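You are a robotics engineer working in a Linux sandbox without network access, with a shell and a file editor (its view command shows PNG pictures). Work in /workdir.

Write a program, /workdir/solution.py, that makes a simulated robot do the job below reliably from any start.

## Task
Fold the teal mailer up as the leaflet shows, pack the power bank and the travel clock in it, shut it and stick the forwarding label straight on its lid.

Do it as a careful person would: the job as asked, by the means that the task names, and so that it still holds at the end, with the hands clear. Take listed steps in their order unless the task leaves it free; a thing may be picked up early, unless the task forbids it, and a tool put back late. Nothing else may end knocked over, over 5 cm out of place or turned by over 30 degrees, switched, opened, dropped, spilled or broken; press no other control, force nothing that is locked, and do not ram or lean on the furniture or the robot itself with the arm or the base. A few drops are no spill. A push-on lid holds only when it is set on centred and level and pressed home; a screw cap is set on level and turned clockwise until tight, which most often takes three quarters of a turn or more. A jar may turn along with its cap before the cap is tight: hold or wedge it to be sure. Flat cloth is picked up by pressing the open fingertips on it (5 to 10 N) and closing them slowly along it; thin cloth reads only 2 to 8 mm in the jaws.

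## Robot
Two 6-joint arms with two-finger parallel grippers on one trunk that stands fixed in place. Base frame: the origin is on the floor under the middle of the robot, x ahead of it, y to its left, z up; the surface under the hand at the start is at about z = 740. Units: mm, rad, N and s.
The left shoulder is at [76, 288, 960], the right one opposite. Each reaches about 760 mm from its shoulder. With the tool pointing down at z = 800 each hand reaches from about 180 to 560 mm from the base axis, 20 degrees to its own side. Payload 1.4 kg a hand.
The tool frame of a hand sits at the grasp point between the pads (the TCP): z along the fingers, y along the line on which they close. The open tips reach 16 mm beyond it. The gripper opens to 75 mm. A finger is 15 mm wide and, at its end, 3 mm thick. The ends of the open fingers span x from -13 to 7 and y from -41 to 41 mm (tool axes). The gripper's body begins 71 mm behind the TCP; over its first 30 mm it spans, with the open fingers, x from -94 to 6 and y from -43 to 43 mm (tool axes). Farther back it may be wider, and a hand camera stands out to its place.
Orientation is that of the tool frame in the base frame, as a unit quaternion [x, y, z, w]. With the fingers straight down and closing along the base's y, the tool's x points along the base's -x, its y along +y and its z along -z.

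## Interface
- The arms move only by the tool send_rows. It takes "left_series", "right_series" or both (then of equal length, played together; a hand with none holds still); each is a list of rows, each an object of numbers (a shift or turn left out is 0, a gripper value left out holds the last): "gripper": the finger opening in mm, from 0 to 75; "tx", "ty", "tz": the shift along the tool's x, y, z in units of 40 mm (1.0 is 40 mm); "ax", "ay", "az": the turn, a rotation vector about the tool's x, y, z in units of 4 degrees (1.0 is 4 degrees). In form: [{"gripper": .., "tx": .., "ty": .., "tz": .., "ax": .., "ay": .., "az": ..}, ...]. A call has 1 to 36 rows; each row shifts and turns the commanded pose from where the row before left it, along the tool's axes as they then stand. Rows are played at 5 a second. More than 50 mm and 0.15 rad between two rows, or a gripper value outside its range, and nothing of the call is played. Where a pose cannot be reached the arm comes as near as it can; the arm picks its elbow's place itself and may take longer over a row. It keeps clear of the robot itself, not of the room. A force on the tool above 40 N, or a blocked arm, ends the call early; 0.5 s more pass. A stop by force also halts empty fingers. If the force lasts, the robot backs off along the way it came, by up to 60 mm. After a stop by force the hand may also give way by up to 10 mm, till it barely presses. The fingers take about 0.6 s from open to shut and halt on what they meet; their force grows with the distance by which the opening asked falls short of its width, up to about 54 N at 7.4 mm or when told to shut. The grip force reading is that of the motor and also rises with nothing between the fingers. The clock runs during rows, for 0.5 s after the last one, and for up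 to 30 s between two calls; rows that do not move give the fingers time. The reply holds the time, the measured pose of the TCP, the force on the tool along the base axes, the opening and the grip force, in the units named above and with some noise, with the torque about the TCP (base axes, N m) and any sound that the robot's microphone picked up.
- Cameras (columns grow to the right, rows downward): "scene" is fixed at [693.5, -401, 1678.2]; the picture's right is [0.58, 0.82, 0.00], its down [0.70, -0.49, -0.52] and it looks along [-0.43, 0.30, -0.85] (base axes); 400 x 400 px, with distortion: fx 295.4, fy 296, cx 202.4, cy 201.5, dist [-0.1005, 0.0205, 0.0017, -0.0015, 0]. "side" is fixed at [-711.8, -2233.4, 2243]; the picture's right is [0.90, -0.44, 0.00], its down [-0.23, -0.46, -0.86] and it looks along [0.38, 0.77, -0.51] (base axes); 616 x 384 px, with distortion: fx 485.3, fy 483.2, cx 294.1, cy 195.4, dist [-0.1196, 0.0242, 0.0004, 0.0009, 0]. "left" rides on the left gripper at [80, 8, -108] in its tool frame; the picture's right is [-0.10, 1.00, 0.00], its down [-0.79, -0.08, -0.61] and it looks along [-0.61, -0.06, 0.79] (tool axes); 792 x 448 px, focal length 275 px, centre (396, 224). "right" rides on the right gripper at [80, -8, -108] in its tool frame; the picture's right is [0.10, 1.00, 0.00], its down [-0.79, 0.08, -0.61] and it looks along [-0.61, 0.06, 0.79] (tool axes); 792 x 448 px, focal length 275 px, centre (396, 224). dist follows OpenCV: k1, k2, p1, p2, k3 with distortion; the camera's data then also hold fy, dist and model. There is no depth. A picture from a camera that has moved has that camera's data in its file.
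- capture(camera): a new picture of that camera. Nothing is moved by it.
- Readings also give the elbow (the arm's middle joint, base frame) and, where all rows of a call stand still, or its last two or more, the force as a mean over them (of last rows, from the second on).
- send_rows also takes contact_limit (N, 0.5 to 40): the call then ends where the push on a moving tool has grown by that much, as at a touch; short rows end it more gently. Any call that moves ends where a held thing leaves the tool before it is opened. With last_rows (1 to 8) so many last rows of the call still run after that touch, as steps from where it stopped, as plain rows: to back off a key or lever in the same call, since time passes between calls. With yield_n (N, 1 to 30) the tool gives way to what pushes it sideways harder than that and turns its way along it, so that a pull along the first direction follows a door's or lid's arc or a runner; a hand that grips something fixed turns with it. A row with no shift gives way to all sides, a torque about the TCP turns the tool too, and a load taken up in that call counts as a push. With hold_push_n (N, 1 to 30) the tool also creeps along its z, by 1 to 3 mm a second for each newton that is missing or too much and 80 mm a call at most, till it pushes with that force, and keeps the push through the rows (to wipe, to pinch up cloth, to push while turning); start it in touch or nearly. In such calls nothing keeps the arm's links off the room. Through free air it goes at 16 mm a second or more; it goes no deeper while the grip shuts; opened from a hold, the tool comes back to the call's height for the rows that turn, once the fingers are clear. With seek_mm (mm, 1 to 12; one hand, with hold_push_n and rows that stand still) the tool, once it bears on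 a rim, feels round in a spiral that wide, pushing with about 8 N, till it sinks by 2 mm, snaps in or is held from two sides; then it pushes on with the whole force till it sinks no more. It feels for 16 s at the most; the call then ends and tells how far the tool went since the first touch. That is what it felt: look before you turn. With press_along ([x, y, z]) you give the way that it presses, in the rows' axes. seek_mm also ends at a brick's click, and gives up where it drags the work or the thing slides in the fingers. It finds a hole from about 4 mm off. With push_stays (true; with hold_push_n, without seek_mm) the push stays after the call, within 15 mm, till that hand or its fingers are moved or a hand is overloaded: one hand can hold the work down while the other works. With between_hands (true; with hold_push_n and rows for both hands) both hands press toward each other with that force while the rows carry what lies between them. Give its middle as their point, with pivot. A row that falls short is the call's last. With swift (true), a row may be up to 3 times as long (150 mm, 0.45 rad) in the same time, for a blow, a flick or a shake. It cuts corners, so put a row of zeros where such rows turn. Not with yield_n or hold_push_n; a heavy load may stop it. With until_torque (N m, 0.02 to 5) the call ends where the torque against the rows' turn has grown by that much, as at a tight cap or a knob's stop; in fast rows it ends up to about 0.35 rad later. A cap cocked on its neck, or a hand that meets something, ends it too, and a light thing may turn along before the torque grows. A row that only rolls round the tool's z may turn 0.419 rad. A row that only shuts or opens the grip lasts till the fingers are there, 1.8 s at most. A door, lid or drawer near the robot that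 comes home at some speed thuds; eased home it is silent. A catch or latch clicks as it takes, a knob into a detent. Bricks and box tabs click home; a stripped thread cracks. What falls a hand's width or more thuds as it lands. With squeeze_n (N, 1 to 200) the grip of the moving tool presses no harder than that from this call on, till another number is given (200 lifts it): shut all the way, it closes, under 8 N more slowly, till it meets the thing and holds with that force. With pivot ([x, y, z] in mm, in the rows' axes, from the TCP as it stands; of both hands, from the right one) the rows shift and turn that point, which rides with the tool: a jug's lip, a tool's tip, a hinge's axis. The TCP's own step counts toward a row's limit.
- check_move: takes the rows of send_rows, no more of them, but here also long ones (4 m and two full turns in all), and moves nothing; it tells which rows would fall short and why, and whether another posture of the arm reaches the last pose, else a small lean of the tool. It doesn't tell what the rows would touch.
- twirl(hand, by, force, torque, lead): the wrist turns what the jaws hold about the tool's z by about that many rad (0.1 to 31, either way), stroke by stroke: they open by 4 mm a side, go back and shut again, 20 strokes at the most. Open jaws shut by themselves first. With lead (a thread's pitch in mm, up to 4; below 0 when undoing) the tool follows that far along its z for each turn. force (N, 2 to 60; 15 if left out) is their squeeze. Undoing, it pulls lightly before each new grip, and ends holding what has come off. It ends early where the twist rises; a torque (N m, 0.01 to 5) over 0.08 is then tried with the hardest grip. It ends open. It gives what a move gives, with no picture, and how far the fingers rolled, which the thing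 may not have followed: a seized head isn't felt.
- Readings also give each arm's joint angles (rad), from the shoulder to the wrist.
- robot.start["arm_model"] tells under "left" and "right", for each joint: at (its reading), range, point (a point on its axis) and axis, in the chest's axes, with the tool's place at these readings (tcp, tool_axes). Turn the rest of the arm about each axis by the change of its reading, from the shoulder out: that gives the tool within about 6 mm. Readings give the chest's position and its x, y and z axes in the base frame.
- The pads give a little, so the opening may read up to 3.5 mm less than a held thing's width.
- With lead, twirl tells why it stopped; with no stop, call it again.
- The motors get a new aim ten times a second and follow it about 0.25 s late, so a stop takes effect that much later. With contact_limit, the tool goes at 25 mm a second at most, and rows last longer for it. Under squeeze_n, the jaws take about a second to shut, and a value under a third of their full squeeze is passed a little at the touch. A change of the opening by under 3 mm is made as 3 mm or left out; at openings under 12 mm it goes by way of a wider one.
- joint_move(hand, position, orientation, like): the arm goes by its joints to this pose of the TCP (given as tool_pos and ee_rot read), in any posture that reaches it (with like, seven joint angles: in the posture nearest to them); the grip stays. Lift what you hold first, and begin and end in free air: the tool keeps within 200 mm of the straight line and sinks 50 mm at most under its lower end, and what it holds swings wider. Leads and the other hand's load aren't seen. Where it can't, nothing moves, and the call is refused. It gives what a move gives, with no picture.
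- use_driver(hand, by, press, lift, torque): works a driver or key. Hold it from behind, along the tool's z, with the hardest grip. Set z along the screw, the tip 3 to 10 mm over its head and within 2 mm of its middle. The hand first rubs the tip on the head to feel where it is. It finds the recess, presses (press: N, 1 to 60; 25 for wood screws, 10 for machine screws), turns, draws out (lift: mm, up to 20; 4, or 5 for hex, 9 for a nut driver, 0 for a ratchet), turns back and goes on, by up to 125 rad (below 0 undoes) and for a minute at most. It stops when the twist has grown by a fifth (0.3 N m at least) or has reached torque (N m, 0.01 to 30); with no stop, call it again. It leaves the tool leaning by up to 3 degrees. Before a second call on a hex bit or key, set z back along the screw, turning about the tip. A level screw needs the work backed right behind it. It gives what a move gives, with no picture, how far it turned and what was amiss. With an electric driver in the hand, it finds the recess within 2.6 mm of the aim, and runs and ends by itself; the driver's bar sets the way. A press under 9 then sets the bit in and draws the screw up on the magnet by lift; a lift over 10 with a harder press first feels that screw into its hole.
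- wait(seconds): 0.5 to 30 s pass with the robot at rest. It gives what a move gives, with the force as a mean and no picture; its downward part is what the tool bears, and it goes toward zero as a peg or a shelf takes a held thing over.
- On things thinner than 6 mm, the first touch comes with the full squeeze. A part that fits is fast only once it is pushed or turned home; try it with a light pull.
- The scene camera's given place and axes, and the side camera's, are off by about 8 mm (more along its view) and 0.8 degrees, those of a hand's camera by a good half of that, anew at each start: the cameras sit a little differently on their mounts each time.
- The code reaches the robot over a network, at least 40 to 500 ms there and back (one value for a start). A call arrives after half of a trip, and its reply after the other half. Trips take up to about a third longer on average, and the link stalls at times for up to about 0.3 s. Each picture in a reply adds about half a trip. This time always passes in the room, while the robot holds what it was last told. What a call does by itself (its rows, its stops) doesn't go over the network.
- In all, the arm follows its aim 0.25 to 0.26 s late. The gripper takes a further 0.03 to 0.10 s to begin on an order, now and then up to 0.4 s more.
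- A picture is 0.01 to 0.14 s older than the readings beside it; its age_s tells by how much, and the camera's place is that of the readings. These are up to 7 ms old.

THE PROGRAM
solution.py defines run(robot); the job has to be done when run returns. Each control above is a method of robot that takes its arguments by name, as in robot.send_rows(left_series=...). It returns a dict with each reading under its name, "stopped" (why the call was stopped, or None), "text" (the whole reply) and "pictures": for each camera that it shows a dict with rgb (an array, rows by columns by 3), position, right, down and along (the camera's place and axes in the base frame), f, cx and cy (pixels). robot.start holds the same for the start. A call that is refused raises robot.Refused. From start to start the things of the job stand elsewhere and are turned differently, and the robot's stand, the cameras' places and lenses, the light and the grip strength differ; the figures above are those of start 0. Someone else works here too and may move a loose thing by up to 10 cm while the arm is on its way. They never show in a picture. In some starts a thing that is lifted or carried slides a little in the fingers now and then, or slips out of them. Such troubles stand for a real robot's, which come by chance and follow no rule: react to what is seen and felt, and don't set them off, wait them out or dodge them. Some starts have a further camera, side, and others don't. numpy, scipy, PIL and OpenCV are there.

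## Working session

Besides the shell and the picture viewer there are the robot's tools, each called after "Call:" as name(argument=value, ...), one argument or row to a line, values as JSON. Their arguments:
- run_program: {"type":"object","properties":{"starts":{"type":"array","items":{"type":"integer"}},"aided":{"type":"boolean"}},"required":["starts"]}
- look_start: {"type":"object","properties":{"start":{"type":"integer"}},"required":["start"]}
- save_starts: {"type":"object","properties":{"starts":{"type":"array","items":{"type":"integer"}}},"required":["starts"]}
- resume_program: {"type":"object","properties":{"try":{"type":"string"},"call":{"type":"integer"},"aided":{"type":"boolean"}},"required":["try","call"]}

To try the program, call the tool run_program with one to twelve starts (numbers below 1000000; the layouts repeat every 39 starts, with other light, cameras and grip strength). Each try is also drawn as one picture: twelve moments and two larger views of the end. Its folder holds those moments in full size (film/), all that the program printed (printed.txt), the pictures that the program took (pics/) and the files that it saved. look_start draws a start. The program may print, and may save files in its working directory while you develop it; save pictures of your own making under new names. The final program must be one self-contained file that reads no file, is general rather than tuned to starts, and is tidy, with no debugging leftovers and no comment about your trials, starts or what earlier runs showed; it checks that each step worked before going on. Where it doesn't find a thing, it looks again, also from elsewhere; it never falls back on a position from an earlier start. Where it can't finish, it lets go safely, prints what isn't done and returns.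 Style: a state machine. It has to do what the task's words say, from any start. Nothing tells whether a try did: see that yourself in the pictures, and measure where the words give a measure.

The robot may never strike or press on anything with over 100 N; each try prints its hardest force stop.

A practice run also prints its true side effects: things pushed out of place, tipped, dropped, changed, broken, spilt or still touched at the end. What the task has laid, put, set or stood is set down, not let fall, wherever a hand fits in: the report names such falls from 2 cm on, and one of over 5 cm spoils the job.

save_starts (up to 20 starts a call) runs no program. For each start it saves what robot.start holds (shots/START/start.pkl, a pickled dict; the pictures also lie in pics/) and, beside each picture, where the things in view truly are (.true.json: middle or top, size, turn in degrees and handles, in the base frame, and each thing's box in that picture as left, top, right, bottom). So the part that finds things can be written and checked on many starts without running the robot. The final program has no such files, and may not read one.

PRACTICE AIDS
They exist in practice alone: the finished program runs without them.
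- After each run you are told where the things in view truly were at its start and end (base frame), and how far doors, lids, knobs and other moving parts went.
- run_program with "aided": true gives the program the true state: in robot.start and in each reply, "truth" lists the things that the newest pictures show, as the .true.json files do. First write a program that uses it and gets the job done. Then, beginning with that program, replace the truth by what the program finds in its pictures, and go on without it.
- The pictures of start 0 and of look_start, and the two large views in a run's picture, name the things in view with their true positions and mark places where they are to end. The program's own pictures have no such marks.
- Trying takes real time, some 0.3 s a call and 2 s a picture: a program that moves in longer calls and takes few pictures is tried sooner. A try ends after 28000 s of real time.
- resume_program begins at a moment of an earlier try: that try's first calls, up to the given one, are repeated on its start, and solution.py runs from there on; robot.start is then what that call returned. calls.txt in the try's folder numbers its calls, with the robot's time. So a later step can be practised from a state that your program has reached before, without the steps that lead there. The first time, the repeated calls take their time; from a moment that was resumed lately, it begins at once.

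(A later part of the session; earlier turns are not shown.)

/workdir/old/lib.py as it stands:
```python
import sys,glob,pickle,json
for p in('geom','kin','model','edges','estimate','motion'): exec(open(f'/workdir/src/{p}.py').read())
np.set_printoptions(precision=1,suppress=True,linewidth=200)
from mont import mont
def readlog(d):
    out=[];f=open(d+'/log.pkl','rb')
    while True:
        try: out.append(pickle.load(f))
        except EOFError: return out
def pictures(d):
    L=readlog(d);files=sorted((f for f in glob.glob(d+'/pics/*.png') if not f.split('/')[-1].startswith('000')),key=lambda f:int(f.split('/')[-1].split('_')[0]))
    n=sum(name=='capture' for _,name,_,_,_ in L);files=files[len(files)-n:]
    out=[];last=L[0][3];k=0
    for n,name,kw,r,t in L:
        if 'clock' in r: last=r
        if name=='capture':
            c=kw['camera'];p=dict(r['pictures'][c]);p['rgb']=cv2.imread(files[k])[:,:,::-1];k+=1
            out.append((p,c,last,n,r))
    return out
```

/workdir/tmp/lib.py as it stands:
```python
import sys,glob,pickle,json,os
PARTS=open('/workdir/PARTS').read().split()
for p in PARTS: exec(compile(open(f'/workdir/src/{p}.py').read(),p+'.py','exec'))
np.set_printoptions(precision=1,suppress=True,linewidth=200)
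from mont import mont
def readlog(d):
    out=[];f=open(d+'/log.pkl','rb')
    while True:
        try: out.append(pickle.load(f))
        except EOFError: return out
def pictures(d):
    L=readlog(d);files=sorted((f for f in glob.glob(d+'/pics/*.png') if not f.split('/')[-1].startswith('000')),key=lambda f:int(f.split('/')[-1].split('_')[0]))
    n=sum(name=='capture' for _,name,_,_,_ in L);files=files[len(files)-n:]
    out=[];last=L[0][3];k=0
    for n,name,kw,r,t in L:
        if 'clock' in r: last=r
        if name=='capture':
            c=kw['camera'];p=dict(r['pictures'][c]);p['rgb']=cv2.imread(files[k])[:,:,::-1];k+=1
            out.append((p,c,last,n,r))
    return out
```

```bash
cd /workdir && cat src/bench.py src/motion.py src/dev.py src/model.py
```

```text
# ---------------------------------------------------------------- looking, playing strokes and shifting the mailer

Load = namedtuple('Load', 'thing stroke points')


class Bench:
    """The robot at its table, with what it believes."""
    HOME = np.array([230.0, 330.0, 960.0])
    OUTLOOKS = (((320, 230, 990), 10, 65), ((300, 170, 980), 0, -5), ((330, 260, 975), 0, -60))

    def __init__(self, robot):
        self.rig = Rig(robot)
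        self.arms = self.rig.arms
        self.belief = Belief({hand: arm.model for hand, arm in self.arms.items()})
        self.planner = Planner(self.arms, self.belief)
        self.hold, self.anchor, self.latest = None, None, None
        self.loads = {}

    # ---- going about

    @property
    def free_hands(self):
        return [hand for hand in HANDS if hand not in self.loads and not (self.hold and self.hold.hand == hand)]

    def travel(self, hand, goal, opening):
        arm, load = self.arms[hand], self.loads.get(hand)
        path = self.planner.route(hand, goal, max(arm.width, 0 if load else opening), load and load.points)
        self.rig.play({hand: (arm.commands(path), None if load else opening)}, rest=2)

    def go_home(self, hand):
        goal = frame(DOWN, self.HOME * (1, SIDE[hand], 1))
        if apart(self.arms[hand].tool, goal)[0] > 30:
            self.travel(hand, goal, WIDE)

    def stand_back(self, hands=HANDS):
        for hand in hands:
            if hand in self.free_hands:
                self.go_home(hand)

    # ---- looking

    def overview(self):
        """Pictures of the whole table, from high above it."""
        shots = []
        for place, pitch, yaw in self.OUTLOOKS:
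            goals = {hand: frame(rot_z(SIDE[hand] * yaw) @ rot_y(-pitch) @ DOWN, np.multiply(place, (1, SIDE[hand], 1)))
                     for hand in self.free_hands}
            self.rig.play({hand: self.rig.along(hand, goal, WIDE, step=28, angle=6) for hand, goal in goals.items()}, rest=3)
            shots += [self.rig.shot(hand) for hand in goals]
        return shots

    def outlooks(self, hands, target, worth, **ranges):
        """Worth, hand and tool frame of some views of a target, the best first."""
        options = [(worth(shot), hand, tool) for hand in hands for tool, shot in self.planner.views(hand, target, **ranges)]
        return sorted(options, key=lambda option: -option[0])

    def view(self, outlooks):
        """Take a picture from the best of some outlooks."""
        if not outlooks:
            raise Setback('no camera can get a view')
        _, hand, tool = outlooks[0]
        self.travel(hand, tool, WIDE)
        return self.rig.shot(hand)

    def gaze(self, hand, target, nearest=180):
        """Take a picture of a target from as nearly above it as may be."""
        ranges = dict(steepness=(40, 88), distance=(nearest, 300))
        return self.view(self.outlooks([hand], target, lambda shot: unit(shot.camera[:3, 3] - target)[2], **ranges))

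    def learn(self, shots, start=None, reaches=(16, 10, 6), least=0.62):
        """Fit the belief to pictures, if they bear it out."""
        mean, cov, found = self.belief.interpret(shots, start, reaches)
        agreement = np.concatenate([edges.agreement() for edges in found])
        if len(agreement) >= 20 and agreement.mean() > least:
            self.belief.adopt(mean, cov)
            return True
        return False

    def locate(self, shot, reach, turns):
        """Find the mailer in a picture, within some reach and turns of where it is believed to be."""
        steps = np.arange(-reach, reach + 1, 50.0)
        start = self.belief.mean.copy()
        self.belief.aim(shot, start)
        place = cover([shot], self.belief.shape, self.belief.place + list(itertools.product(steps, steps, turns)))
        start[Belief.PLACE.start + np.array([0, 1, 5])] = place
        return self.learn([shot], start, (30, 20, 14, 9, 6), 0.68)

    def notice(self, shot, shift=2.0, twist=0.6):
        """Follow the mailer in a picture, however it has moved. Gives whether the picture made sense."""
        self.belief.loosen(shift, twist, 2.0)
        edges = len(self.belief.edges(shot, self.belief.mean).points)
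        if edges < 25 or self.learn([shot]):
            return True
        before = self.belief.cov.copy()
        self.belief.loosen(12, 4, 10)
        if self.learn([shot], reaches=(28, 18, 12, 6), least=0.68):
            return True
        self.belief.loosen(60, 25, 0)
        if edges > 120 and not self.hold and self.locate(shot, 100, (-30, 0, 30)):
            return True
        self.belief.cov = before
        return False

    def look(self, hand, shift=2.0, twist=0.6):
        """Look from where a hand is; if that makes no sense, look from elsewhere and come back."""
        arm = self.arms[hand]
        tool, opening = arm.tool, arm.opening
        if self.notice(self.rig.shot(hand), shift, twist):
            return
        place = self.belief.place
        if not any(self.notice(self.gaze(hand, self.belief.box()[:3, 3])) for _ in range(2)):
            raise Setback('the mailer does not look as it should')
        if self.lies_at(place):
            self.travel(hand, tool, opening)

    def inspect(self, name, tolerance):
        """Whether looking makes the angle of a crease known to some degrees. A hand lets go if the other cannot see it."""
        panel = BLANK.index[name]
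        weights = np.eye(Belief.SIZE)[Belief.SHAPE.start + panel]
        for attempt in range(4):
            if self.belief.doubt(name) <= tolerance:
                break
            target = apply(self.belief.box() @ BLANK.frames(self.belief.shape)[panel], (*BLANK.outlines[panel].mean(0), 0))
            options = self.outlooks(self.free_hands, target, lambda shot: self.belief.gain(shot, weights), steepness=(20, 80), count=12)
            if self.hold and (attempt > 1 or not options or options[0][0] < self.belief.doubt(name) - tolerance):
                self.release()
            elif options:
                self.notice(self.view(options), 1, 0.3)
        return self.belief.doubt(name) <= tolerance

    # ---- strokes

    def leg(self, stroke, name, part=slice(None), openings=None, **options):
        leg, box = stroke.legs[name], self.belief.box()
        if openings is None and stroke.hand not in self.loads:
            openings = leg.openings[part]
        self.rig.move(stroke.hand, box @ leg.poses[part], openings, rotate(box[:3, :3], leg.forces[part]), leg.point, **options)

    def arrive(self, stroke, name, part=slice(None), tolerance=1.2, **options):
        """Play a leg and end exactly at its last pose."""
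        leg = stroke.legs[name]
        self.leg(stroke, name, part, rest=2, **options)
        self.rig.settle(stroke.hand, self.belief.box() @ leg.poses[part][-1], leg.point, tolerance)

    def follow(self, stroke, name, part=slice(None), tolerance=4.0, most=22.0, offset=np.zeros(3), **options):
        """Play a leg pose by pose, making up for how far the card holds the fingers back. Gives that amount."""
        leg, box, arm = stroke.legs[name], self.belief.box(), self.arms[stroke.hand]
        for pose, opening, force in list(zip(box @ leg.poses, leg.openings, rotate(box[:3, :3], leg.forces)))[part]:
            for _ in range(3):
                self.rig.move(stroke.hand, frame(None, offset) @ pose, opening, force, leg.point, step=7.5, **options)
                error = apply(pose, leg.point) - apply(arm.tool, leg.point)
                offset = offset + 0.8 * error
                offset *= min(1, most / np.linalg.norm(offset))
                if np.linalg.norm(error) < tolerance:
                    break
        return offset

    def press(self, stroke, name, **options):
        """Play a leg by its forces, never asking for a pose far beyond what the fingers have met."""
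        leg, box, arm = stroke.legs[name], self.belief.box(), self.arms[stroke.hand]
        for pose, force in zip(box @ leg.poses, rotate(box[:3, :3], leg.forces)):
            ahead = (apply(pose, leg.point) - apply(arm.tool, leg.point)) @ unit(force)
            self.rig.move(stroke.hand, frame(None, -max(ahead - 2, 0) * unit(force)) @ pose, None, force, leg.point, **options)

    def choose(self, families, hand, planned=None):
        stroke = self.planner.best(families, hand, planned)
        if stroke is None:
            raise Setback(f'the {hand} hand has no room for its stroke')
        return stroke

    def approach(self, stroke, tolerance=1.2):
        """Go to a stroke's start, look again, and come up close."""
        near, before, self.latest = stroke.legs['near'], self.belief.place, stroke
        self.stand_back([OTHER[stroke.hand]])
        self.travel(stroke.hand, self.belief.box() @ near.poses[0], near.openings[0])
        self.look(stroke.hand)
        if np.linalg.norm((self.belief.place - before) / (15, 15, 6)) > 1:
            raise Setback('the mailer has moved')
        stroke.reshape(self.belief.shape)
        self.arrive(stroke, 'near', slice(1, None), tolerance)

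    def shut_on(self, hand, least, most):
        """Check that the shut fingers hold something of the right thickness."""
        if self.arms[hand].width >= most:
            self.rig.pause(1.5)
        if not least < self.arms[hand].width < most:
            raise Setback(f'the {hand} fingers missed their hold')

    # ---- holding and shifting the mailer

    def take(self, hold):
        """Have a hand hold the mailer, by a wall between its fingers or by pressing on it."""
        if hold.same(self.hold):
            return
        self.release()
        self.approach(hold, 2 if 'in' in hold.legs else 3)
        box, arm = self.belief.box(), self.arms[hold.hand]
        self.anchor = box @ hold.legs['press'].poses[-1]
        if 'in' in hold.legs:
            self.arrive(hold, 'in', step=10)
            self.rig.grip(hold.hand, 0, rest=3, squeeze_n=200)
            self.shut_on(hold.hand, 1, 13)
            self.anchor = self.anchor @ inverse(box @ hold.legs['in'].poses[-1]) @ arm.tool
            self.belief.expect('front', hold.shapes[-1, BLANK.index['front']], 2)
            self.belief.lift(0, 1)
        else:
            self.leg(hold, 'press', rest=1)
        self.hold = hold

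    def bear(self, share=1.0):
        """Bring the holding hand to its anchor, bearing down with a share of its push."""
        leg = self.hold.legs['press']
        forces = share * np.c_[[0.4, 0.8, 1]] * leg.forces[-1]
        self.rig.move(self.hold.hand, [self.anchor] * 3, None, forces, leg.point, step=10, angle=3, rest=2)

    def steer(self, motion):
        """Move the held mailer from its place by a motion in the base frame, and keep it there."""
        goal = motion @ self.anchor
        self.rig.move(self.hold.hand, goal, step=8, angle=3, rest=2)
        self.rig.settle(self.hold.hand, goal)

    def release(self):
        if self.hold:
            hold, self.hold = self.hold, None
            self.rig.move(hold.hand, self.anchor, rest=1)
            if 'in' in hold.legs:
                self.rig.grip(hold.hand, 30)
                self.rig.move(hold.hand, backed(self.arms[hold.hand].tool, 65))
            else:
                self.rig.move(hold.hand, lifted(self.anchor, [10, 55]))
            self.belief.loosen(2, 0.6, 2)
            self.belief.lift(0, 0)

    def lies_at(self, place):
        miss = place - self.belief.place
        return np.hypot(*miss[:2]) < 9 and abs(wrap(miss[2])) < 3

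    def carry(self, place, handles, wanted):
        """Slide the mailer toward a place by one of its walls, as far as one hold can."""
        places = self.planner.passage(place)
        hold, count = self.planner.handle(handles, places, [self.hold, wanted])
        self.take(hold)
        self.stand_back()
        grip = inverse(self.belief.box()) @ self.anchor
        goals = box_at(places[:count]) @ grip
        self.rig.move(hold.hand, goals, step=14, angle=4, rest=2)
        self.rig.settle(hold.hand, goals[-1])
        reached = self.arms[hold.hand].tool @ inverse(grip)
        self.belief.put((*reached[:2, 3], heading(reached[:3, 0])), 3, 1)
        self.belief.lift(0, 1)
        self.anchor = self.belief.box() @ grip

    def drag(self, place, friction=0.6, slip=0.2):
        """Drag the flat mailer toward a place under two fingertips, one stretch of the way."""
        self.release()
        start, places = self.belief.place, self.planner.passage(place)
        holds, count = self.planner.draggers(DRAGS, places)
        for hold in holds:
            if hold.gap_to(self.arms[OTHER[hold.hand]].balls) < 30:
                self.go_home(OTHER[hold.hand])
            self.travel(hold.hand, self.belief.box() @ hold.legs['near'].poses[0], 0)
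        self.look(holds[0].hand)
        if not self.lies_at(start):
            return
        start, places = self.belief.place, places[:count]
        track = np.concatenate([np.linspace(a, b, 4)[1:] for a, b in zip([start, *places], places)])
        track, presses, pulls = start + (1 + slip) * (track - start), {}, {}
        for hold in holds:
            leg, arm = hold.legs['press'], self.arms[hold.hand]
            poses = box_at(np.r_[[start], track]) @ leg.poses[-1]
            steps = np.diff(apply(poses, leg.point), axis=0)
            forces = leg.forces[-1] - friction * leg.forces[-1, 2] * steps / np.maximum(np.linalg.norm(steps, axis=1, keepdims=True), 1.5)
            presses[hold.hand] = self.rig.along(hold.hand, self.belief.box() @ np.r_[hold.legs['near'].poses[1:], leg.poses],
                                                0, np.r_[[0 * UP], leg.forces], leg.point)
            pulls[hold.hand] = arm.joint_path(poses[1:]), forces, leg.point
        self.rig.play(presses, rest=1)
        self.belief.put(places[-1], 14, 5)
        self.rig.play({hand: (self.arms[hand].commands(*pull), None) for hand, pull in pulls.items()}, rest=2)
        self.rig.play({hand: self.rig.along(hand, lifted(arm.tool, [3, 12, 50])) for hand, arm in self.arms.items()}, rest=2)
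        self.look(holds[0].hand)


# ---------------------------------------------------------------- moving the arms

TIP_END = np.array([0.0, 0.0, 16.0])
WIDE = 75.0


class Arm:
    """One arm: its readings, the pose last commanded, and commands that make up for the joints' friction."""

    def __init__(self, hand, start):
        self.hand = hand
        chest = frame(orthonormal(np.array(start['chest axes']).T), start['chest position'])
        self.chain = Chain(start['arm_model'][hand], chest, SIDE[hand])
        self.model, self.lens = ArmModel(self.chain), Lens(start['pictures'][hand])
        self.read(start)
        self.resync()
        self.opening = min(self.width, WIDE)

    def read(self, reply):
        position, orientation, angles = (reply[f'{self.hand}_{name}'] for name in ('tool_pos', 'ee_rot', 'joint angles'))
        self.posture = dict(position=position, orientation=orientation, like=angles)
        self.stated = frame(Rotation.from_quat(orientation).as_matrix(), position)
< truncated lines 307-480 >
...eplace('uter', '').replace('nner', '').replace('top', 't').replace('ing', '')
def true_angles(log): return {SHORT[n]: t['now'] for n, t in log.now.items() if n in SHORT}
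def registry():
    out = {}
    def walk(key, v):
        if isinstance(v, Family): out.setdefault(key, v)
        elif isinstance(v, Fold): walk(key + ('w',), v.works)
        elif isinstance(v, list): [walk(key + (i,), x) for i, x in enumerate(v)]
        elif isinstance(v, dict): [walk(key + (i,), x) for i, x in v.items()]
    for k, v in list(G.items()):
        if k.isupper() and k != 'G': walk((k,), v)
    return out
class Saver(pickle.Pickler):
    def persistent_id(s, o):
        if isinstance(o, Family): return next((('f', k) for k, v in registry().items() if v is o), ('none',))
        if isinstance(o, Log): return ('robot',)
        if isinstance(o, type) and G.get(o.__name__) is o: return ('g', o.__name__)
class Loader(pickle.Unpickler):
    def persistent_load(s, p): return registry()[p[1]] if p[0] == 'f' else G[p[1]] if p[0] == 'g' else s.robot if p[0] == 'robot' else None
def text(st): return st.hand[0] + ' ' + ' '.join(f'{k}={v[0]:.0f}' for k, v in st.values.items()) + f' m={st.margin:.0f}' if st else '-'

class Dev(Job):
    SPY = False
    def say(s, *a): print(s.rig.robot.n, *a, file=DEV, flush=True)
    def save(s, name=None):
        log = s.rig.robot; d = {k: v for k, v in s.__dict__.items() if k != 'troubles' and not callable(v)}; s.rig.__dict__.pop('play', None)
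        Saver(open(f'ck_{name or log.n}.pkl', 'wb')).dump((log.n, log.truth, d))
    @classmethod
    def load(cls, robot, path):
        log = Log(robot); L = Loader(open(path, 'rb')); L.robot = log; log.n, log.truth, d = L.load()
        s = cls.__new__(cls); s.__dict__.update(d); [s.__dict__.setdefault(k, None) for k in ('latest', 'staged')]; s.planner.__dict__.setdefault('failures', Counter()); [a.read(robot.start) for a in s.arms.values() if not hasattr(a, 'friction') and setattr(a, 'friction', a.model.friction(a.q))]; s.troubles = Setback, robot.Refused; return s
    def step(s, state):
        s.state = state; s.save(); s.say('==', state.name, f'cpu {time.process_time():.0f} clock {s.rig.robot.clock:.0f}')
        if state.name in STOP or s.visits[State.RECOVER] >= PATIENCE and state is State.RECOVER: return State.DONE
        def wrapped(f):
            def g():
                try: return f()
                except s.troubles as e:
                    s.say('XX', e, ' '.join(f'{x.name}:{x.lineno}' for x in traceback.extract_tb(e.__traceback__)[1:] if x.name not in ('g', 'call'))); s.spy('at trouble', force=True); raise
            return g
        name = state.name.lower(); setattr(s, name, wrapped(getattr(s, name)))
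        try: return Job.step(s, state)
        finally: delattr(s, name)
    def status(s):
        log = s.rig.robot; m = mailer(log.now); t = true_angles(log); b = s.belief; out = f'{b.place}'
        if m: out += f" d{np.r_[b.place[:2] - m['centre'][:2], wrap(b.place[2] - m['yaw'])].round()}" + (f" TILT {m['tilt']}" if m['tilt'] > 2 else '') + (f" t{b.mean[b.PLACE][2:5] - (741.4, 0, 0)}" if np.abs(b.mean[b.PLACE][3:5]).max() > .9 else '')
        for k in BLANK.names:
            done = k[-1] in s.rolled and k[:4] != 'wing' and abs(t.get(k, 90) - 90) < 12 and abs(b.angle(k) - 90) < 12
            if (abs(b.angle(k)) > 5 or abs(t.get(k, 0)) > 5) and not done: out += f' {brief(k)}={b.angle(k):.0f}' + '?' * int(b.doubt(k) > 3) + (f'({t[k]:.0f})' if k in t and abs(t[k] - b.angle(k)) > 3 else '')
        return out
    def spy(s, tag, hand=None, force=False):
        if (s.SPY or force) and 'truth' in s.rig.robot.start:
            log = s.rig.robot; log.capture(camera='scene'); m = mailer(log.now)
            s.say('  spy', tag, *([apply(inverse(s.belief.box()) @ s.arms[hand].tool, TIP_END), 'w', s.arms[hand].width, 'F', s.belief.box()[:3, :3].T @ s.arms[hand].force] if hand else []), m.get('centre'), m.get('yaw'), m.get('tilt'),
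                  ' '.join(f'{brief(k)}={v:.0f}' for k, v in sorted(true_angles(log).items()) if abs(v) > 5.5 and not (k[-1] in s.rolled and k[:4] != 'wing')), s.true_label() if 'LABEL' in s.state.name else '')
    def learn(s, shots, *a, **k):
        f = s.belief.interpret; keep = []
        s.belief.interpret = lambda *a: keep.append(f(*a)) or keep[0]
        try: ok = Job.learn(s, shots, *a, **k)
        finally: del s.belief.interpret
        a = np.concatenate([e.agreement() for e in keep[0][2]])
        s.say('  look', shots[0].hand[0], len(a), f'{a.mean():.2f}' if len(a) else '', s.status() if ok else 'NO'); return ok
    def choose(s, *a):
        st = Job.choose(s, *a); s.say(' stroke', text(st)); return st
    def grasp(s, *a):
        st = Job.grasp(s, *a); s.say(' grasp', text(st[1])); return st
    def take(s, hold):
        if not hold.same(s.hold): s.say(' take', text(hold))
        Job.take(s, hold)
    def carry(s, place, *a):
        b = s.belief.place; Job.carry(s, place, *a); s.say(' carry', b, place, s.belief.place)
    def drag(s, place):
        s.say(' drag', s.belief.place, place); Job.drag(s, place)
    def leg(s, stroke, name, *a, **k):
        Job.leg(s, stroke, name, *a, **k)
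        if name not in ('near', 'leave'): s.spy(name, stroke.hand)
    def press(s, stroke, name, **k):
        Job.press(s, stroke, name, **k); s.spy(name, stroke.hand)
    def watch(s, hand):
        play = s.rig.play
        def spied(*a, **k):
            r = play(*a, **k); s.spy(str(k), hand); return r
        s.rig.play = spied
    def follow(s, stroke, name, *a, **k):
        o = Job.follow(s, stroke, name, *a, **k); s.spy(f'{name} o{s.belief.box()[:3, :3].T @ o}', stroke.hand); return o
    def spot(s, thing, shots):
        ok = Job.spot(s, thing, shots); T = s.rig.robot.truth.get(thing.name)
        if len(shots) == 1: s.say('  spot', thing.name, *([thing.pose[:2, 3], round(heading(thing.pose[:3, 0]))] if ok else ['NO']), *([T['centre'], T['yaw']] if T else []))
        return ok
    def inside(s, item, shot):
        ok = Job.inside(s, item, shot); s.say('  inside', item.name, len(s.packed.get(item.name, [])), s.packed[item.name].mean(0) if ok else ''); return ok
    def see_label(s, *a):
        e = Job.see_label(s, *a)
        s.say('  label', *([] if e is None else [e[:2, 3], round(heading(e[:3, 0]), 1)]), 'true', s.true_label()); return e
    def true_label(s):
        log = s.rig.robot; l, m = log.now.get('forwarding label'), mailer(log.now)
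        return f"{apply(inverse(frame(rot_z(m['yaw']), m['centre'])), l['centre'])} {wrap(2 * (l['yaw'] - m['yaw'])) / 2}" if l and m else ''
    def chart(s, shots):
        Job.chart(s, shots); T = s.rig.robot.truth
        for t in s.items + [s.label]: s.say('  thing', t.name, *([] if t.pose is None else [t.pose[:2, 3], round(heading(t.pose[:3, 0]))]), *([T[t.name]['centre'], T[t.name]['yaw']] if t.name in T else []))
        s.say('  ground', np.polyval(s.planner.ground.near, [-400, 400]), np.polyval(s.planner.ground.right, [400, 650]))

STOP, RESUME, PATIENCE = [], None, 0
def print(*a, file=None, **k):
    if file: __import__('builtins').print(*a, file=file, **k)
def trial(job): job.run()
def run(robot):
    try:
        job = Dev.load(robot, RESUME) if RESUME else Dev(Log(robot))
        trial(job); job.say('end', f'cpu {time.process_time():.0f} clock {job.rig.robot.clock:.0f}')
    except Exception: print(''.join(l for l in traceback.format_exc().splitlines(True) if not l.strip().startswith(('~', '^')))[-1200:], file=DEV, flush=True)


# ---------------------------------------------------------------- the mailer's shape
#
# Box frame: origin in the middle of the floor panel, in the card's middle plane; x along the long side
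# (+x is the side named R), +y toward the lid, z up. Outlines are given as they lie in the flat blank.

FLOOR_X, FLOOR_Y = 88.2, 56.5
WALL = 63.0
EAR_X, WING_X = 85.0, 77.0
SIGN = {'R': 1, 'L': -1}
TOP_X, INNER_X, INNER_END = 151.2, 158.2, 217.0
LID_Y, TUCK_Y, TUCK_END, FRONT_END = 119.5, 229.0, 286.0, 117.3


def box_at(places):
    """The box frame for places (x, y, yaw) on the table."""
    x, y, yaw = np.moveaxis(np.asarray(places, float), -1, 0)
    return frame(rot_z(yaw), vectors(x, y, TABLE_Z + CARD / 2))


def arc(x, y, radius, start, end, count):
    return [(x + radius * np.cos(a), y + radius * np.sin(a)) for a in np.radians(np.linspace(start, end, count))]


def mirrored(half):
    return half + [(-x, y) for x, y in half[::-1]]


def blank_panels():
    """name: (parent, point on the crease, crease axis, outline)."""
    panels = {
        'floor': (None, (0, 0), (1, 0), mirrored([(FLOOR_X, -FLOOR_Y), (FLOOR_X, FLOOR_Y)])),
        'front': ('floor', (0, -FLOOR_Y), (-1, 0),
                  mirrored(arc(0, -FRONT_END, 10.5, 67, 0, 3) + [(EAR_X, -FRONT_END), (EAR_X, -FLOOR_Y)])),
        'back': ('floor', (0, FLOOR_Y), (1, 0), mirrored([(EAR_X, FLOOR_Y), (EAR_X, LID_Y)])),
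        'lid': ('back', (0, LID_Y), (1, 0), mirrored([(WING_X, LID_Y), (WING_X, TUCK_Y)])),
        'tuck': ('lid', (0, TUCK_Y), (1, 0), mirrored([(72, TUCK_Y)] + arc(50, TUCK_END - 22, 22, 0, 90, 5))),
    }
    ear = [(EAR_X, 59.5), (133, 59.5), (135.6, 62), (135.6, 100.3), (112, 113.9), (EAR_X, 116)]
    wing = [(WING_X, 122.5), (88, 124), (102, 132), (118.5, 149.5), (130, 168), (130, 203), (WING_X, 222)]
    for side, s in (('R', 1), ('L', -1)):
        def sided(points):
            return [(s * x, y) for x, y in points]
        for name, parent, crease, outline in (
                ('front_ear', 'front', EAR_X, [(x, -y) for x, y in ear]),
                ('back_ear', 'back', EAR_X, ear),
                ('wing', 'lid', WING_X, wing),
                ('outer', 'floor', FLOOR_X, [(FLOOR_X, -57), (TOP_X, -57), (TOP_X, 57), (FLOOR_X, 57)]),
                ('top', 'outer' + side, TOP_X, [(TOP_X, -53.2), (INNER_X, -53.2), (INNER_X, 53.2), (TOP_X, 53.2)]),
                ('inner', 'top' + side, INNER_X, [(INNER_X, -53.2), (INNER_END, -50), (INNER_END, 50), (INNER_X, 53.2)])):
            panels[name + side] = (parent, (s * crease, 0), (0, -s), sided(outline))
    return panels


class Blank:
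    """Panels and creases of the mailer. A shape is an array of crease angles in degrees, one a panel."""

    def __init__(self):
        panels = blank_panels()
        self.names = list(panels)
        self.index = {name: i for i, name in enumerate(self.names)}
        self.parent = [self.index.get(p[0], -1) for p in panels.values()]
        self.pivot = np.array([(*p[1], 0) for p in panels.values()], float)
        self.axis = np.array([(*p[2], 0) for p in panels.values()], float)
        self.outlines = [self.anticlockwise(np.array(p[3], float)) for p in panels.values()]
        self.count = len(self.names)
        self.carries = np.eye(self.count, dtype=bool)
        for i in range(1, self.count):
            self.carries[:, i] |= self.carries[:, self.parent[i]]
        self.chart = np.full((960, 960), -1, np.int8)
        for i, outline in enumerate(self.outlines):
            cv2.fillPoly(self.chart, [np.round(self.to_chart(outline) * 16).astype(np.int32)], i, shift=4)
        self.distances = np.array([self.distance_map(outline) for outline in self.outlines])
        self.sample_edges()

    @staticmethod
    def anticlockwise(outline):
        following = np.roll(outline, -1, 0)
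        area = (outline[:, 0] * following[:, 1] - outline[:, 1] * following[:, 0]).sum()
        return outline if area > 0 else outline[::-1]

    @staticmethod
    def distance_map(outline):
        image = np.ones((700, 700), np.uint8)
        cv2.fillPoly(image, [np.round((outline + (350, 280)) * 16).astype(np.int32)], 0, shift=4)
        return np.minimum(cv2.distanceTransform(image, cv2.DIST_L2, 5) + 0.5, 255).astype(np.uint8)

    @staticmethod
    def to_chart(points):
        return (points + (240, 160)) * 2

    def panel_at(self, points):
        """The panel that holds each point of the flat blank, or -1."""
        cell = np.clip(np.round(self.to_chart(points)), 0, 959).astype(int)
        return self.chart[cell[..., 1], cell[..., 0]]

    def sample_edges(self, spacing=4.0):
        points, along, owner = [], [], []
        for i, outline in enumerate(self.outlines):
            for a, b in zip(outline, np.roll(outline, -1, 0)):
                length = np.linalg.norm(b - a)
                count = int(round(length / spacing)) if length > 7.5 else 0
                for t in (np.arange(count) + 0.5) / max(count, 1):
                    points.append((*(a + (b - a) * t), 0))
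                    along.append((*(b - a) / length, 0))
                    owner.append(i)
        self.edge, self.along, self.owner = np.array(points), np.array(along), np.array(owner)
        self.outward = np.c_[self.along[:, 1], -self.along[:, 0], self.along[:, 2]]
        self.neighbour = self.panel_at((self.edge + 0.9 * self.outward)[:, :2])

    def frames(self, shape):
        """For each panel, the transform from flat-blank coordinates to the box frame."""
        out = placed(turn(self.axis, shape), self.pivot, self.pivot)
        out[..., 0, :, :] = np.eye(4)
        for i in range(1, self.count):
            out[..., i, :, :] = out[..., self.parent[i], :, :] @ out[..., i, :, :]
        return out

    def changed(self, shape, **angles):
        """A shape, or a series of them, with some creases at other angles."""
        out = np.tile(shape, np.broadcast_shapes(*map(np.shape, angles.values())) + (1,))
        for name, angle in angles.items():
            out[..., self.index[name]] = angle
        return out

    def crease(self, name, shape):
        """A panel's crease as a frame: x out along the unfolded panel, z the way it folds."""
        i = self.index[name]
        axes = np.c_[cross(UP, self.axis[i]), -self.axis[i], UP]
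        return self.frames(shape)[..., self.parent[i], :, :] @ frame(axes, self.pivot[i])

    def gaps(self, frames, points):
        """Distance from points (.., n, 3) to each panel (.., panel, n)."""
        local = (points[..., None, :, :] - frames[..., None, :3, 3]) @ frames[..., :3, :3]
        cell = np.clip(np.round(local[..., :2] + (350, 280)), 0, 699).astype(int)
        beside = self.distances[np.arange(self.count)[:, None], cell[..., 1], cell[..., 0]]
        return np.hypot(beside, local[..., 2]) - CARD / 2

    def cast(self, frames, eye, targets):
        """Per panel, the fraction of the way from the eye to each target at which it is hit (inf: missed)."""
        R, t = frames[:, :3, :3], frames[:, :3, 3]
        origin = np.einsum('kji,kj->ki', R, eye - t)
        rays = (targets - eye) @ R
        depth = -origin[:, 2:] / np.where(np.abs(rays[..., 2]) < 1e-6, 1e-6, rays[..., 2])
        hit = self.panel_at(origin[:, None, :2] + depth[..., None] * rays[..., :2])
        return np.where((hit == np.arange(self.count)[:, None]) & (depth > 0), depth, np.inf)


BLANK = Blank()
```

```bash
cd /workdir; cat tmp/r1.py; ls runs/118_start47 | head -80
```

```text
--
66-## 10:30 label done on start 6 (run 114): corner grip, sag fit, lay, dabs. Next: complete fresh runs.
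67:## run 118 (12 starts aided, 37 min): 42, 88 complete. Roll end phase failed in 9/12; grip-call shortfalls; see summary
from lib import *
for s,n in ((42,200),(57,193),(69,107),(72,369)):
    L=readlog(f'/workdir/runs/118_start{s}')
    for k in (n-1,n):
        _,name,kw,r,t=L[k]
        if name!='send_rows': continue
        h='right' if 'right_series' in kw else 'left'
        print(s,k,h,len(kw[h+'_series']),np.degrees(np.array(r[h+'_joint angles'])[JOINTS]),r[h+'_grip_width'],r[h+'_contact_force'],[l[:110] for l in r['text'].split('\n') if 'allow' in l and h in l],kw[h+'_series'][0].get('gripper'))
print(np.degrees(np.array(L[0][3]['arm_model']['right']['range'])[JOINTS]).T)
print()
for s,a,b in ((88,400,440),(47,455,475),(64,442,462)):
    L=readlog(f'/workdir/runs/118_start{s}'); print('##',s)
    for n,name,kw,r,t in L[a:b]:
        if name=='send_rows' and 'left_series' in kw: print(n,len(kw['left_series']),np.array(r['left_tool_pos']),'F',np.array(r['left_contact_force']),'w',r['left_grip_width'],kw.get('squeeze_n',''),' '.join(l for l in r['text'].split('\n') if 'heard' in l)[-40:])
calls.txt
ck_0.pkl
ck_140.pkl
ck_163.pkl
ck_188.pkl
ck_228.pkl
ck_267.pkl
ck_299.pkl
ck_33.pkl
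ck_339.pkl
ck_380.pkl
ck_420.pkl
ck_422.pkl
ck_445.pkl
ck_475.pkl
ck_490.pkl
ck_526.pkl
ck_541.pkl
ck_582.pkl
ck_59.pkl
ck_597.pkl
ck_637.pkl
ck_652.pkl
ck_690.pkl
ck_705.pkl
ck_71.pkl
ck_743.pkl
dev.txt
film
film.png
log.pkl
pics
printed.txt
solution.py
```

```bash
cd /workdir && sed -n 18,170p src/motion.py; sed -n 1,30p src/dev.py
```

```text
        self.resync()
        self.opening = min(self.width, WIDE)

    def read(self, reply):
        position, orientation, angles = (reply[f'{self.hand}_{name}'] for name in ('tool_pos', 'ee_rot', 'joint angles'))
        self.posture = dict(position=position, orientation=orientation, like=angles)
        self.stated = frame(Rotation.from_quat(orientation).as_matrix(), position)
        self.q = self.chain.refine(self.stated, np.array(angles)[JOINTS])
        self.friction = self.model.friction(self.q)
        self.width = reply[self.hand + '_grip_width']
        self.force = np.array(reply[self.hand + '_contact_force'])

    def resync(self):
        self.command, self.q_command = self.stated.copy(), self.q.copy()

    @property
    def lean(self):
        """Which way each joint is being urged, from -1 to 1."""
        return np.clip((self.q_command - self.q) / self.friction, -1, 1)

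    @property
    def tool(self):
        return self.model.links(self.q, self.lean)[0]

    @property
    def balls(self):
        """The arm where it is, and where the robot takes its command to put it."""
        return np.array([Bulk.centres(links, self.width)
                         for links in (self.model.links(self.q), self.chain.forward(self.q_command))])

    def joint_path(self, frames):
        path, margin = self.model.solve(frames)
        if margin.min() < -4:
            raise Setback(f'the {self.hand} arm cannot reach that far')
        return path

    def commands(self, path, forces=None, point=TIP_END):
        """Commands that lead each joint by its friction along a path, and bear with forces at a tool point."""
        lead, last, out = self.lean * self.friction, self.q, []
        for q, friction in zip(path, self.model.friction(path)):
            lead = np.clip(lead + 12 * (q - last), -friction, friction)
            out.append(q + lead)
            last = q
        return np.array(out) + (0 if forces is None else self.model.strain(path, forces, point))

    def even(self, commands, openings):
        """Commands with their openings, and steps put in wherever one would be too long for a row."""
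        commands = np.clip(commands, *(self.chain.limits + (0.004, -0.004)).T)
        openings = np.broadcast_to(self.opening if openings is None else openings, len(commands))
        joints = np.r_[[self.q_command], commands]
        frames, out = self.chain.forward(joints)[0], []
        for i, opening in enumerate(openings):
            distance, angle = apart(frames[i], frames[i + 1])
            count = int(np.ceil(max(distance / 44, angle / 7.6, 1e-6)))
            out += [(q, opening) for q in np.linspace(joints[i], joints[i + 1], count + 1)[1:]]
        return out

    def rows(self, steps):
        rows = []
        for q, opening in steps:
            T = self.chain.forward(q)[0]
            step = inverse(self.command) @ T
            values = np.r_[step[:3, 3] / 40, np.degrees(rot_log(step[:3, :3])) / 4]
            rows.append(dict(zip(('tx', 'ty', 'tz', 'ax', 'ay', 'az'), map(float, values))))
            if opening != self.opening:
                rows[-1]['gripper'] = self.opening = float(np.clip(opening, 0, WIDE))
            self.command, self.q_command = T, q
        return rows


class Rig:
    """Both arms and the robot that plays their rows."""

    def __init__(self, robot):
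        self.robot, self.heard = robot, ''
        self.arms = {hand: Arm(hand, robot.start) for hand in HANDS}

    def take_in(self, reply):
        self.heard += ''.join(line for line in reply['text'].splitlines() if 'heard' in line)
        for arm in self.arms.values():
            arm.read(reply)

    def play(self, moves, rest=0, **options):
        """Play commands and openings, given per hand. It goes on after a mere slip in the fingers."""
        steps = {hand: self.arms[hand].even(*move) for hand, move in moves.items()}
        length = max(map(len, steps.values())) + rest
        steps = {hand: some + [some[-1]] * (length - len(some)) for hand, some in steps.items()}
        for first in range(0, length, 36):
            series = {hand + '_series': self.arms[hand].rows(some[first:first + 36]) for hand, some in steps.items()}
            reply = self.robot.send_rows(**series, **options)
            self.take_in(reply)
            if reply['stopped']:
                left = {hand: ([arm.q_command], None) for hand, arm in self.arms.items()}
                for arm in self.arms.values():
                    arm.resync()
                slip = re.search(r'row (\d+).*left the tool', reply['text'])
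                if not slip:
                    raise Setback(f"a move ended early: {reply['stopped']}")
                first = min(first + int(slip[1]), length - 1)
                left.update({hand: tuple(zip(*some[first:])) for hand, some in steps.items()})
                return self.play(left, **options)
            if 'short by' in reply['text']:
                for hand in steps:
                    self.stay(hand)
                raise Setback('a move fell short')

    def stay(self, hand):
        """Command an arm to where it is, so that its command is known again."""
        self.arms[hand].resync()
        self.take_in(self.robot.joint_move(hand=hand, **self.arms[hand].posture))

    def along(self, hand, goals, openings=None, forces=None, point=TIP_END, step=15.0, angle=5.0):
        """Commands and openings for a path through goals; openings and forces are given at the goals."""
        arm = self.arms[hand]
        goals = np.reshape(goals, (-1, 4, 4))
        pieces = [densify(a, [b], step, angle, point) for a, b in zip([arm.tool, *goals], goals)]
        ends = np.cumsum([len(piece) for piece in pieces]) - 1
        rows = np.arange(ends[-1] + 1)
        if openings is not None:
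            openings = np.interp(rows, ends, np.broadcast_to(openings, len(goals)))
        if forces is not None:
            forces = np.array([np.interp(rows, ends, part) for part in np.broadcast_to(forces, (len(goals), 3)).T]).T
        return arm.commands(arm.joint_path(np.concatenate(pieces)), forces, point), openings

    def move(self, hand, goals, openings=None, forces=None, point=TIP_END, step=15.0, angle=5.0, **options):
        self.play({hand: self.along(hand, goals, openings, forces, point, step, angle)}, **options)

    def grip(self, hand, opening, rest=2, **options):
        """Work the fingers alone."""
        self.play({hand: ([self.arms[hand].q_command], opening)}, rest, **options)

    def pause(self, seconds):
        self.take_in(self.robot.wait(seconds=seconds))

    def settle(self, hand, goal, point=TIP_END, tolerance=1.2):
        """Work off what the soft joints leave between the tool and its goal."""
        arm = self.arms[hand]
        for _ in range(3):
            distance = apart(arm.tool, goal, point)[0]
            if distance < tolerance:
                break
            if distance > 16:
                raise Setback(f'something is in the way of the {hand} hand')
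            error = arm.joint_path(goal) - arm.q
            urge, need = arm.q_command - arm.q, np.sign(error) * arm.friction
            slipping = np.sign(error) * (urge - need) > -0.3 * arm.friction
            urge = np.where(np.abs(error) > np.radians(0.08), np.where(slipping, urge, need) + error, urge)
            self.play({hand: ([arm.q + urge], None)}, rest=2)

    def shot(self, hand):
        picture = self.robot.capture(camera=hand)['pictures'][hand]
        image = cv2.GaussianBlur(np.ascontiguousarray(picture['rgb'][..., :3]), (0, 0), 0.7)
        return Shot(self.arms[hand], self.arms[hand].q, [arm.balls[0] for arm in self.arms.values()], image)


import pickle, time, sys, os, warnings, traceback
np.set_printoptions(precision=1, suppress=True, linewidth=200)
DEV = open('dev.txt', 'w')
G = globals()

class Log:
    def __init__(s, robot, n=0):
        s.robot = robot; s.start = robot.start; s.Refused = robot.Refused; s.n = n; s.truth = {}
        s.f = open('log.pkl', 'wb'); s.dump('start', {}, robot.start)
    def dump(s, name, kw, r):
        r = dict(r); r['pictures'] = {c: {k: v for k, v in p.items() if k != 'rgb'} for c, p in r.get('pictures', {}).items()}
        s.now = {t['name']: t for t in r.get('truth', [])}; s.truth.update(s.now); s.clock = r.get('clock', getattr(s, 'clock', 0))
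        pickle.dump((s.n, name, kw, r, time.time()), s.f); s.f.flush()
        for l in r.get('text', '').split('\n'):
            if 'short' in l or 'stopped' in l or 'hear' in l or 'left the' in l: print('   !!', s.n, l[:150], file=DEV, flush=True)
    def __getattr__(s, name):
        def call(**kw):
            s.n += 1
            r = getattr(s.robot, name)(**kw); s.dump(name, kw, r); return r
        return call

SHORT = {'teal mailer ' + k: v for k, v in {'front wall': 'front', 'back wall': 'back', 'lid': 'lid', 'tuck flap': 'tuck', **{f'{a} {b}': c + d for a, d in (('left', 'L'), ('right', 'R')) for b, c in (('front ear', 'front_ear'), ('back ear', 'back_ear'), ('lid wing', 'wing'), ('outer wall', 'outer'), ('wall top', 'top'), ('inner wall', 'inner'))}}.items()}
def mailer(now):
    m, t = now.get('teal mailer'), now.get('teal mailer inside top')
    return m or (t and dict(t, tilt=t.get('tilt', 0), centre=[round(v) for v in t['centre'] - rot_z(t['yaw']) @ (0, 4, 2)])) or {}
def brief(k): return k.replace('ront', '').replace('ack', '').replace('_ear', 'e').replace('uter', '').replace('nner', '').replace('top', 't').replace('ing', '')
def true_angles(log): return {SHORT[n]: t['now'] for n, t in log.now.items() if n in SHORT}
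def registry():
```

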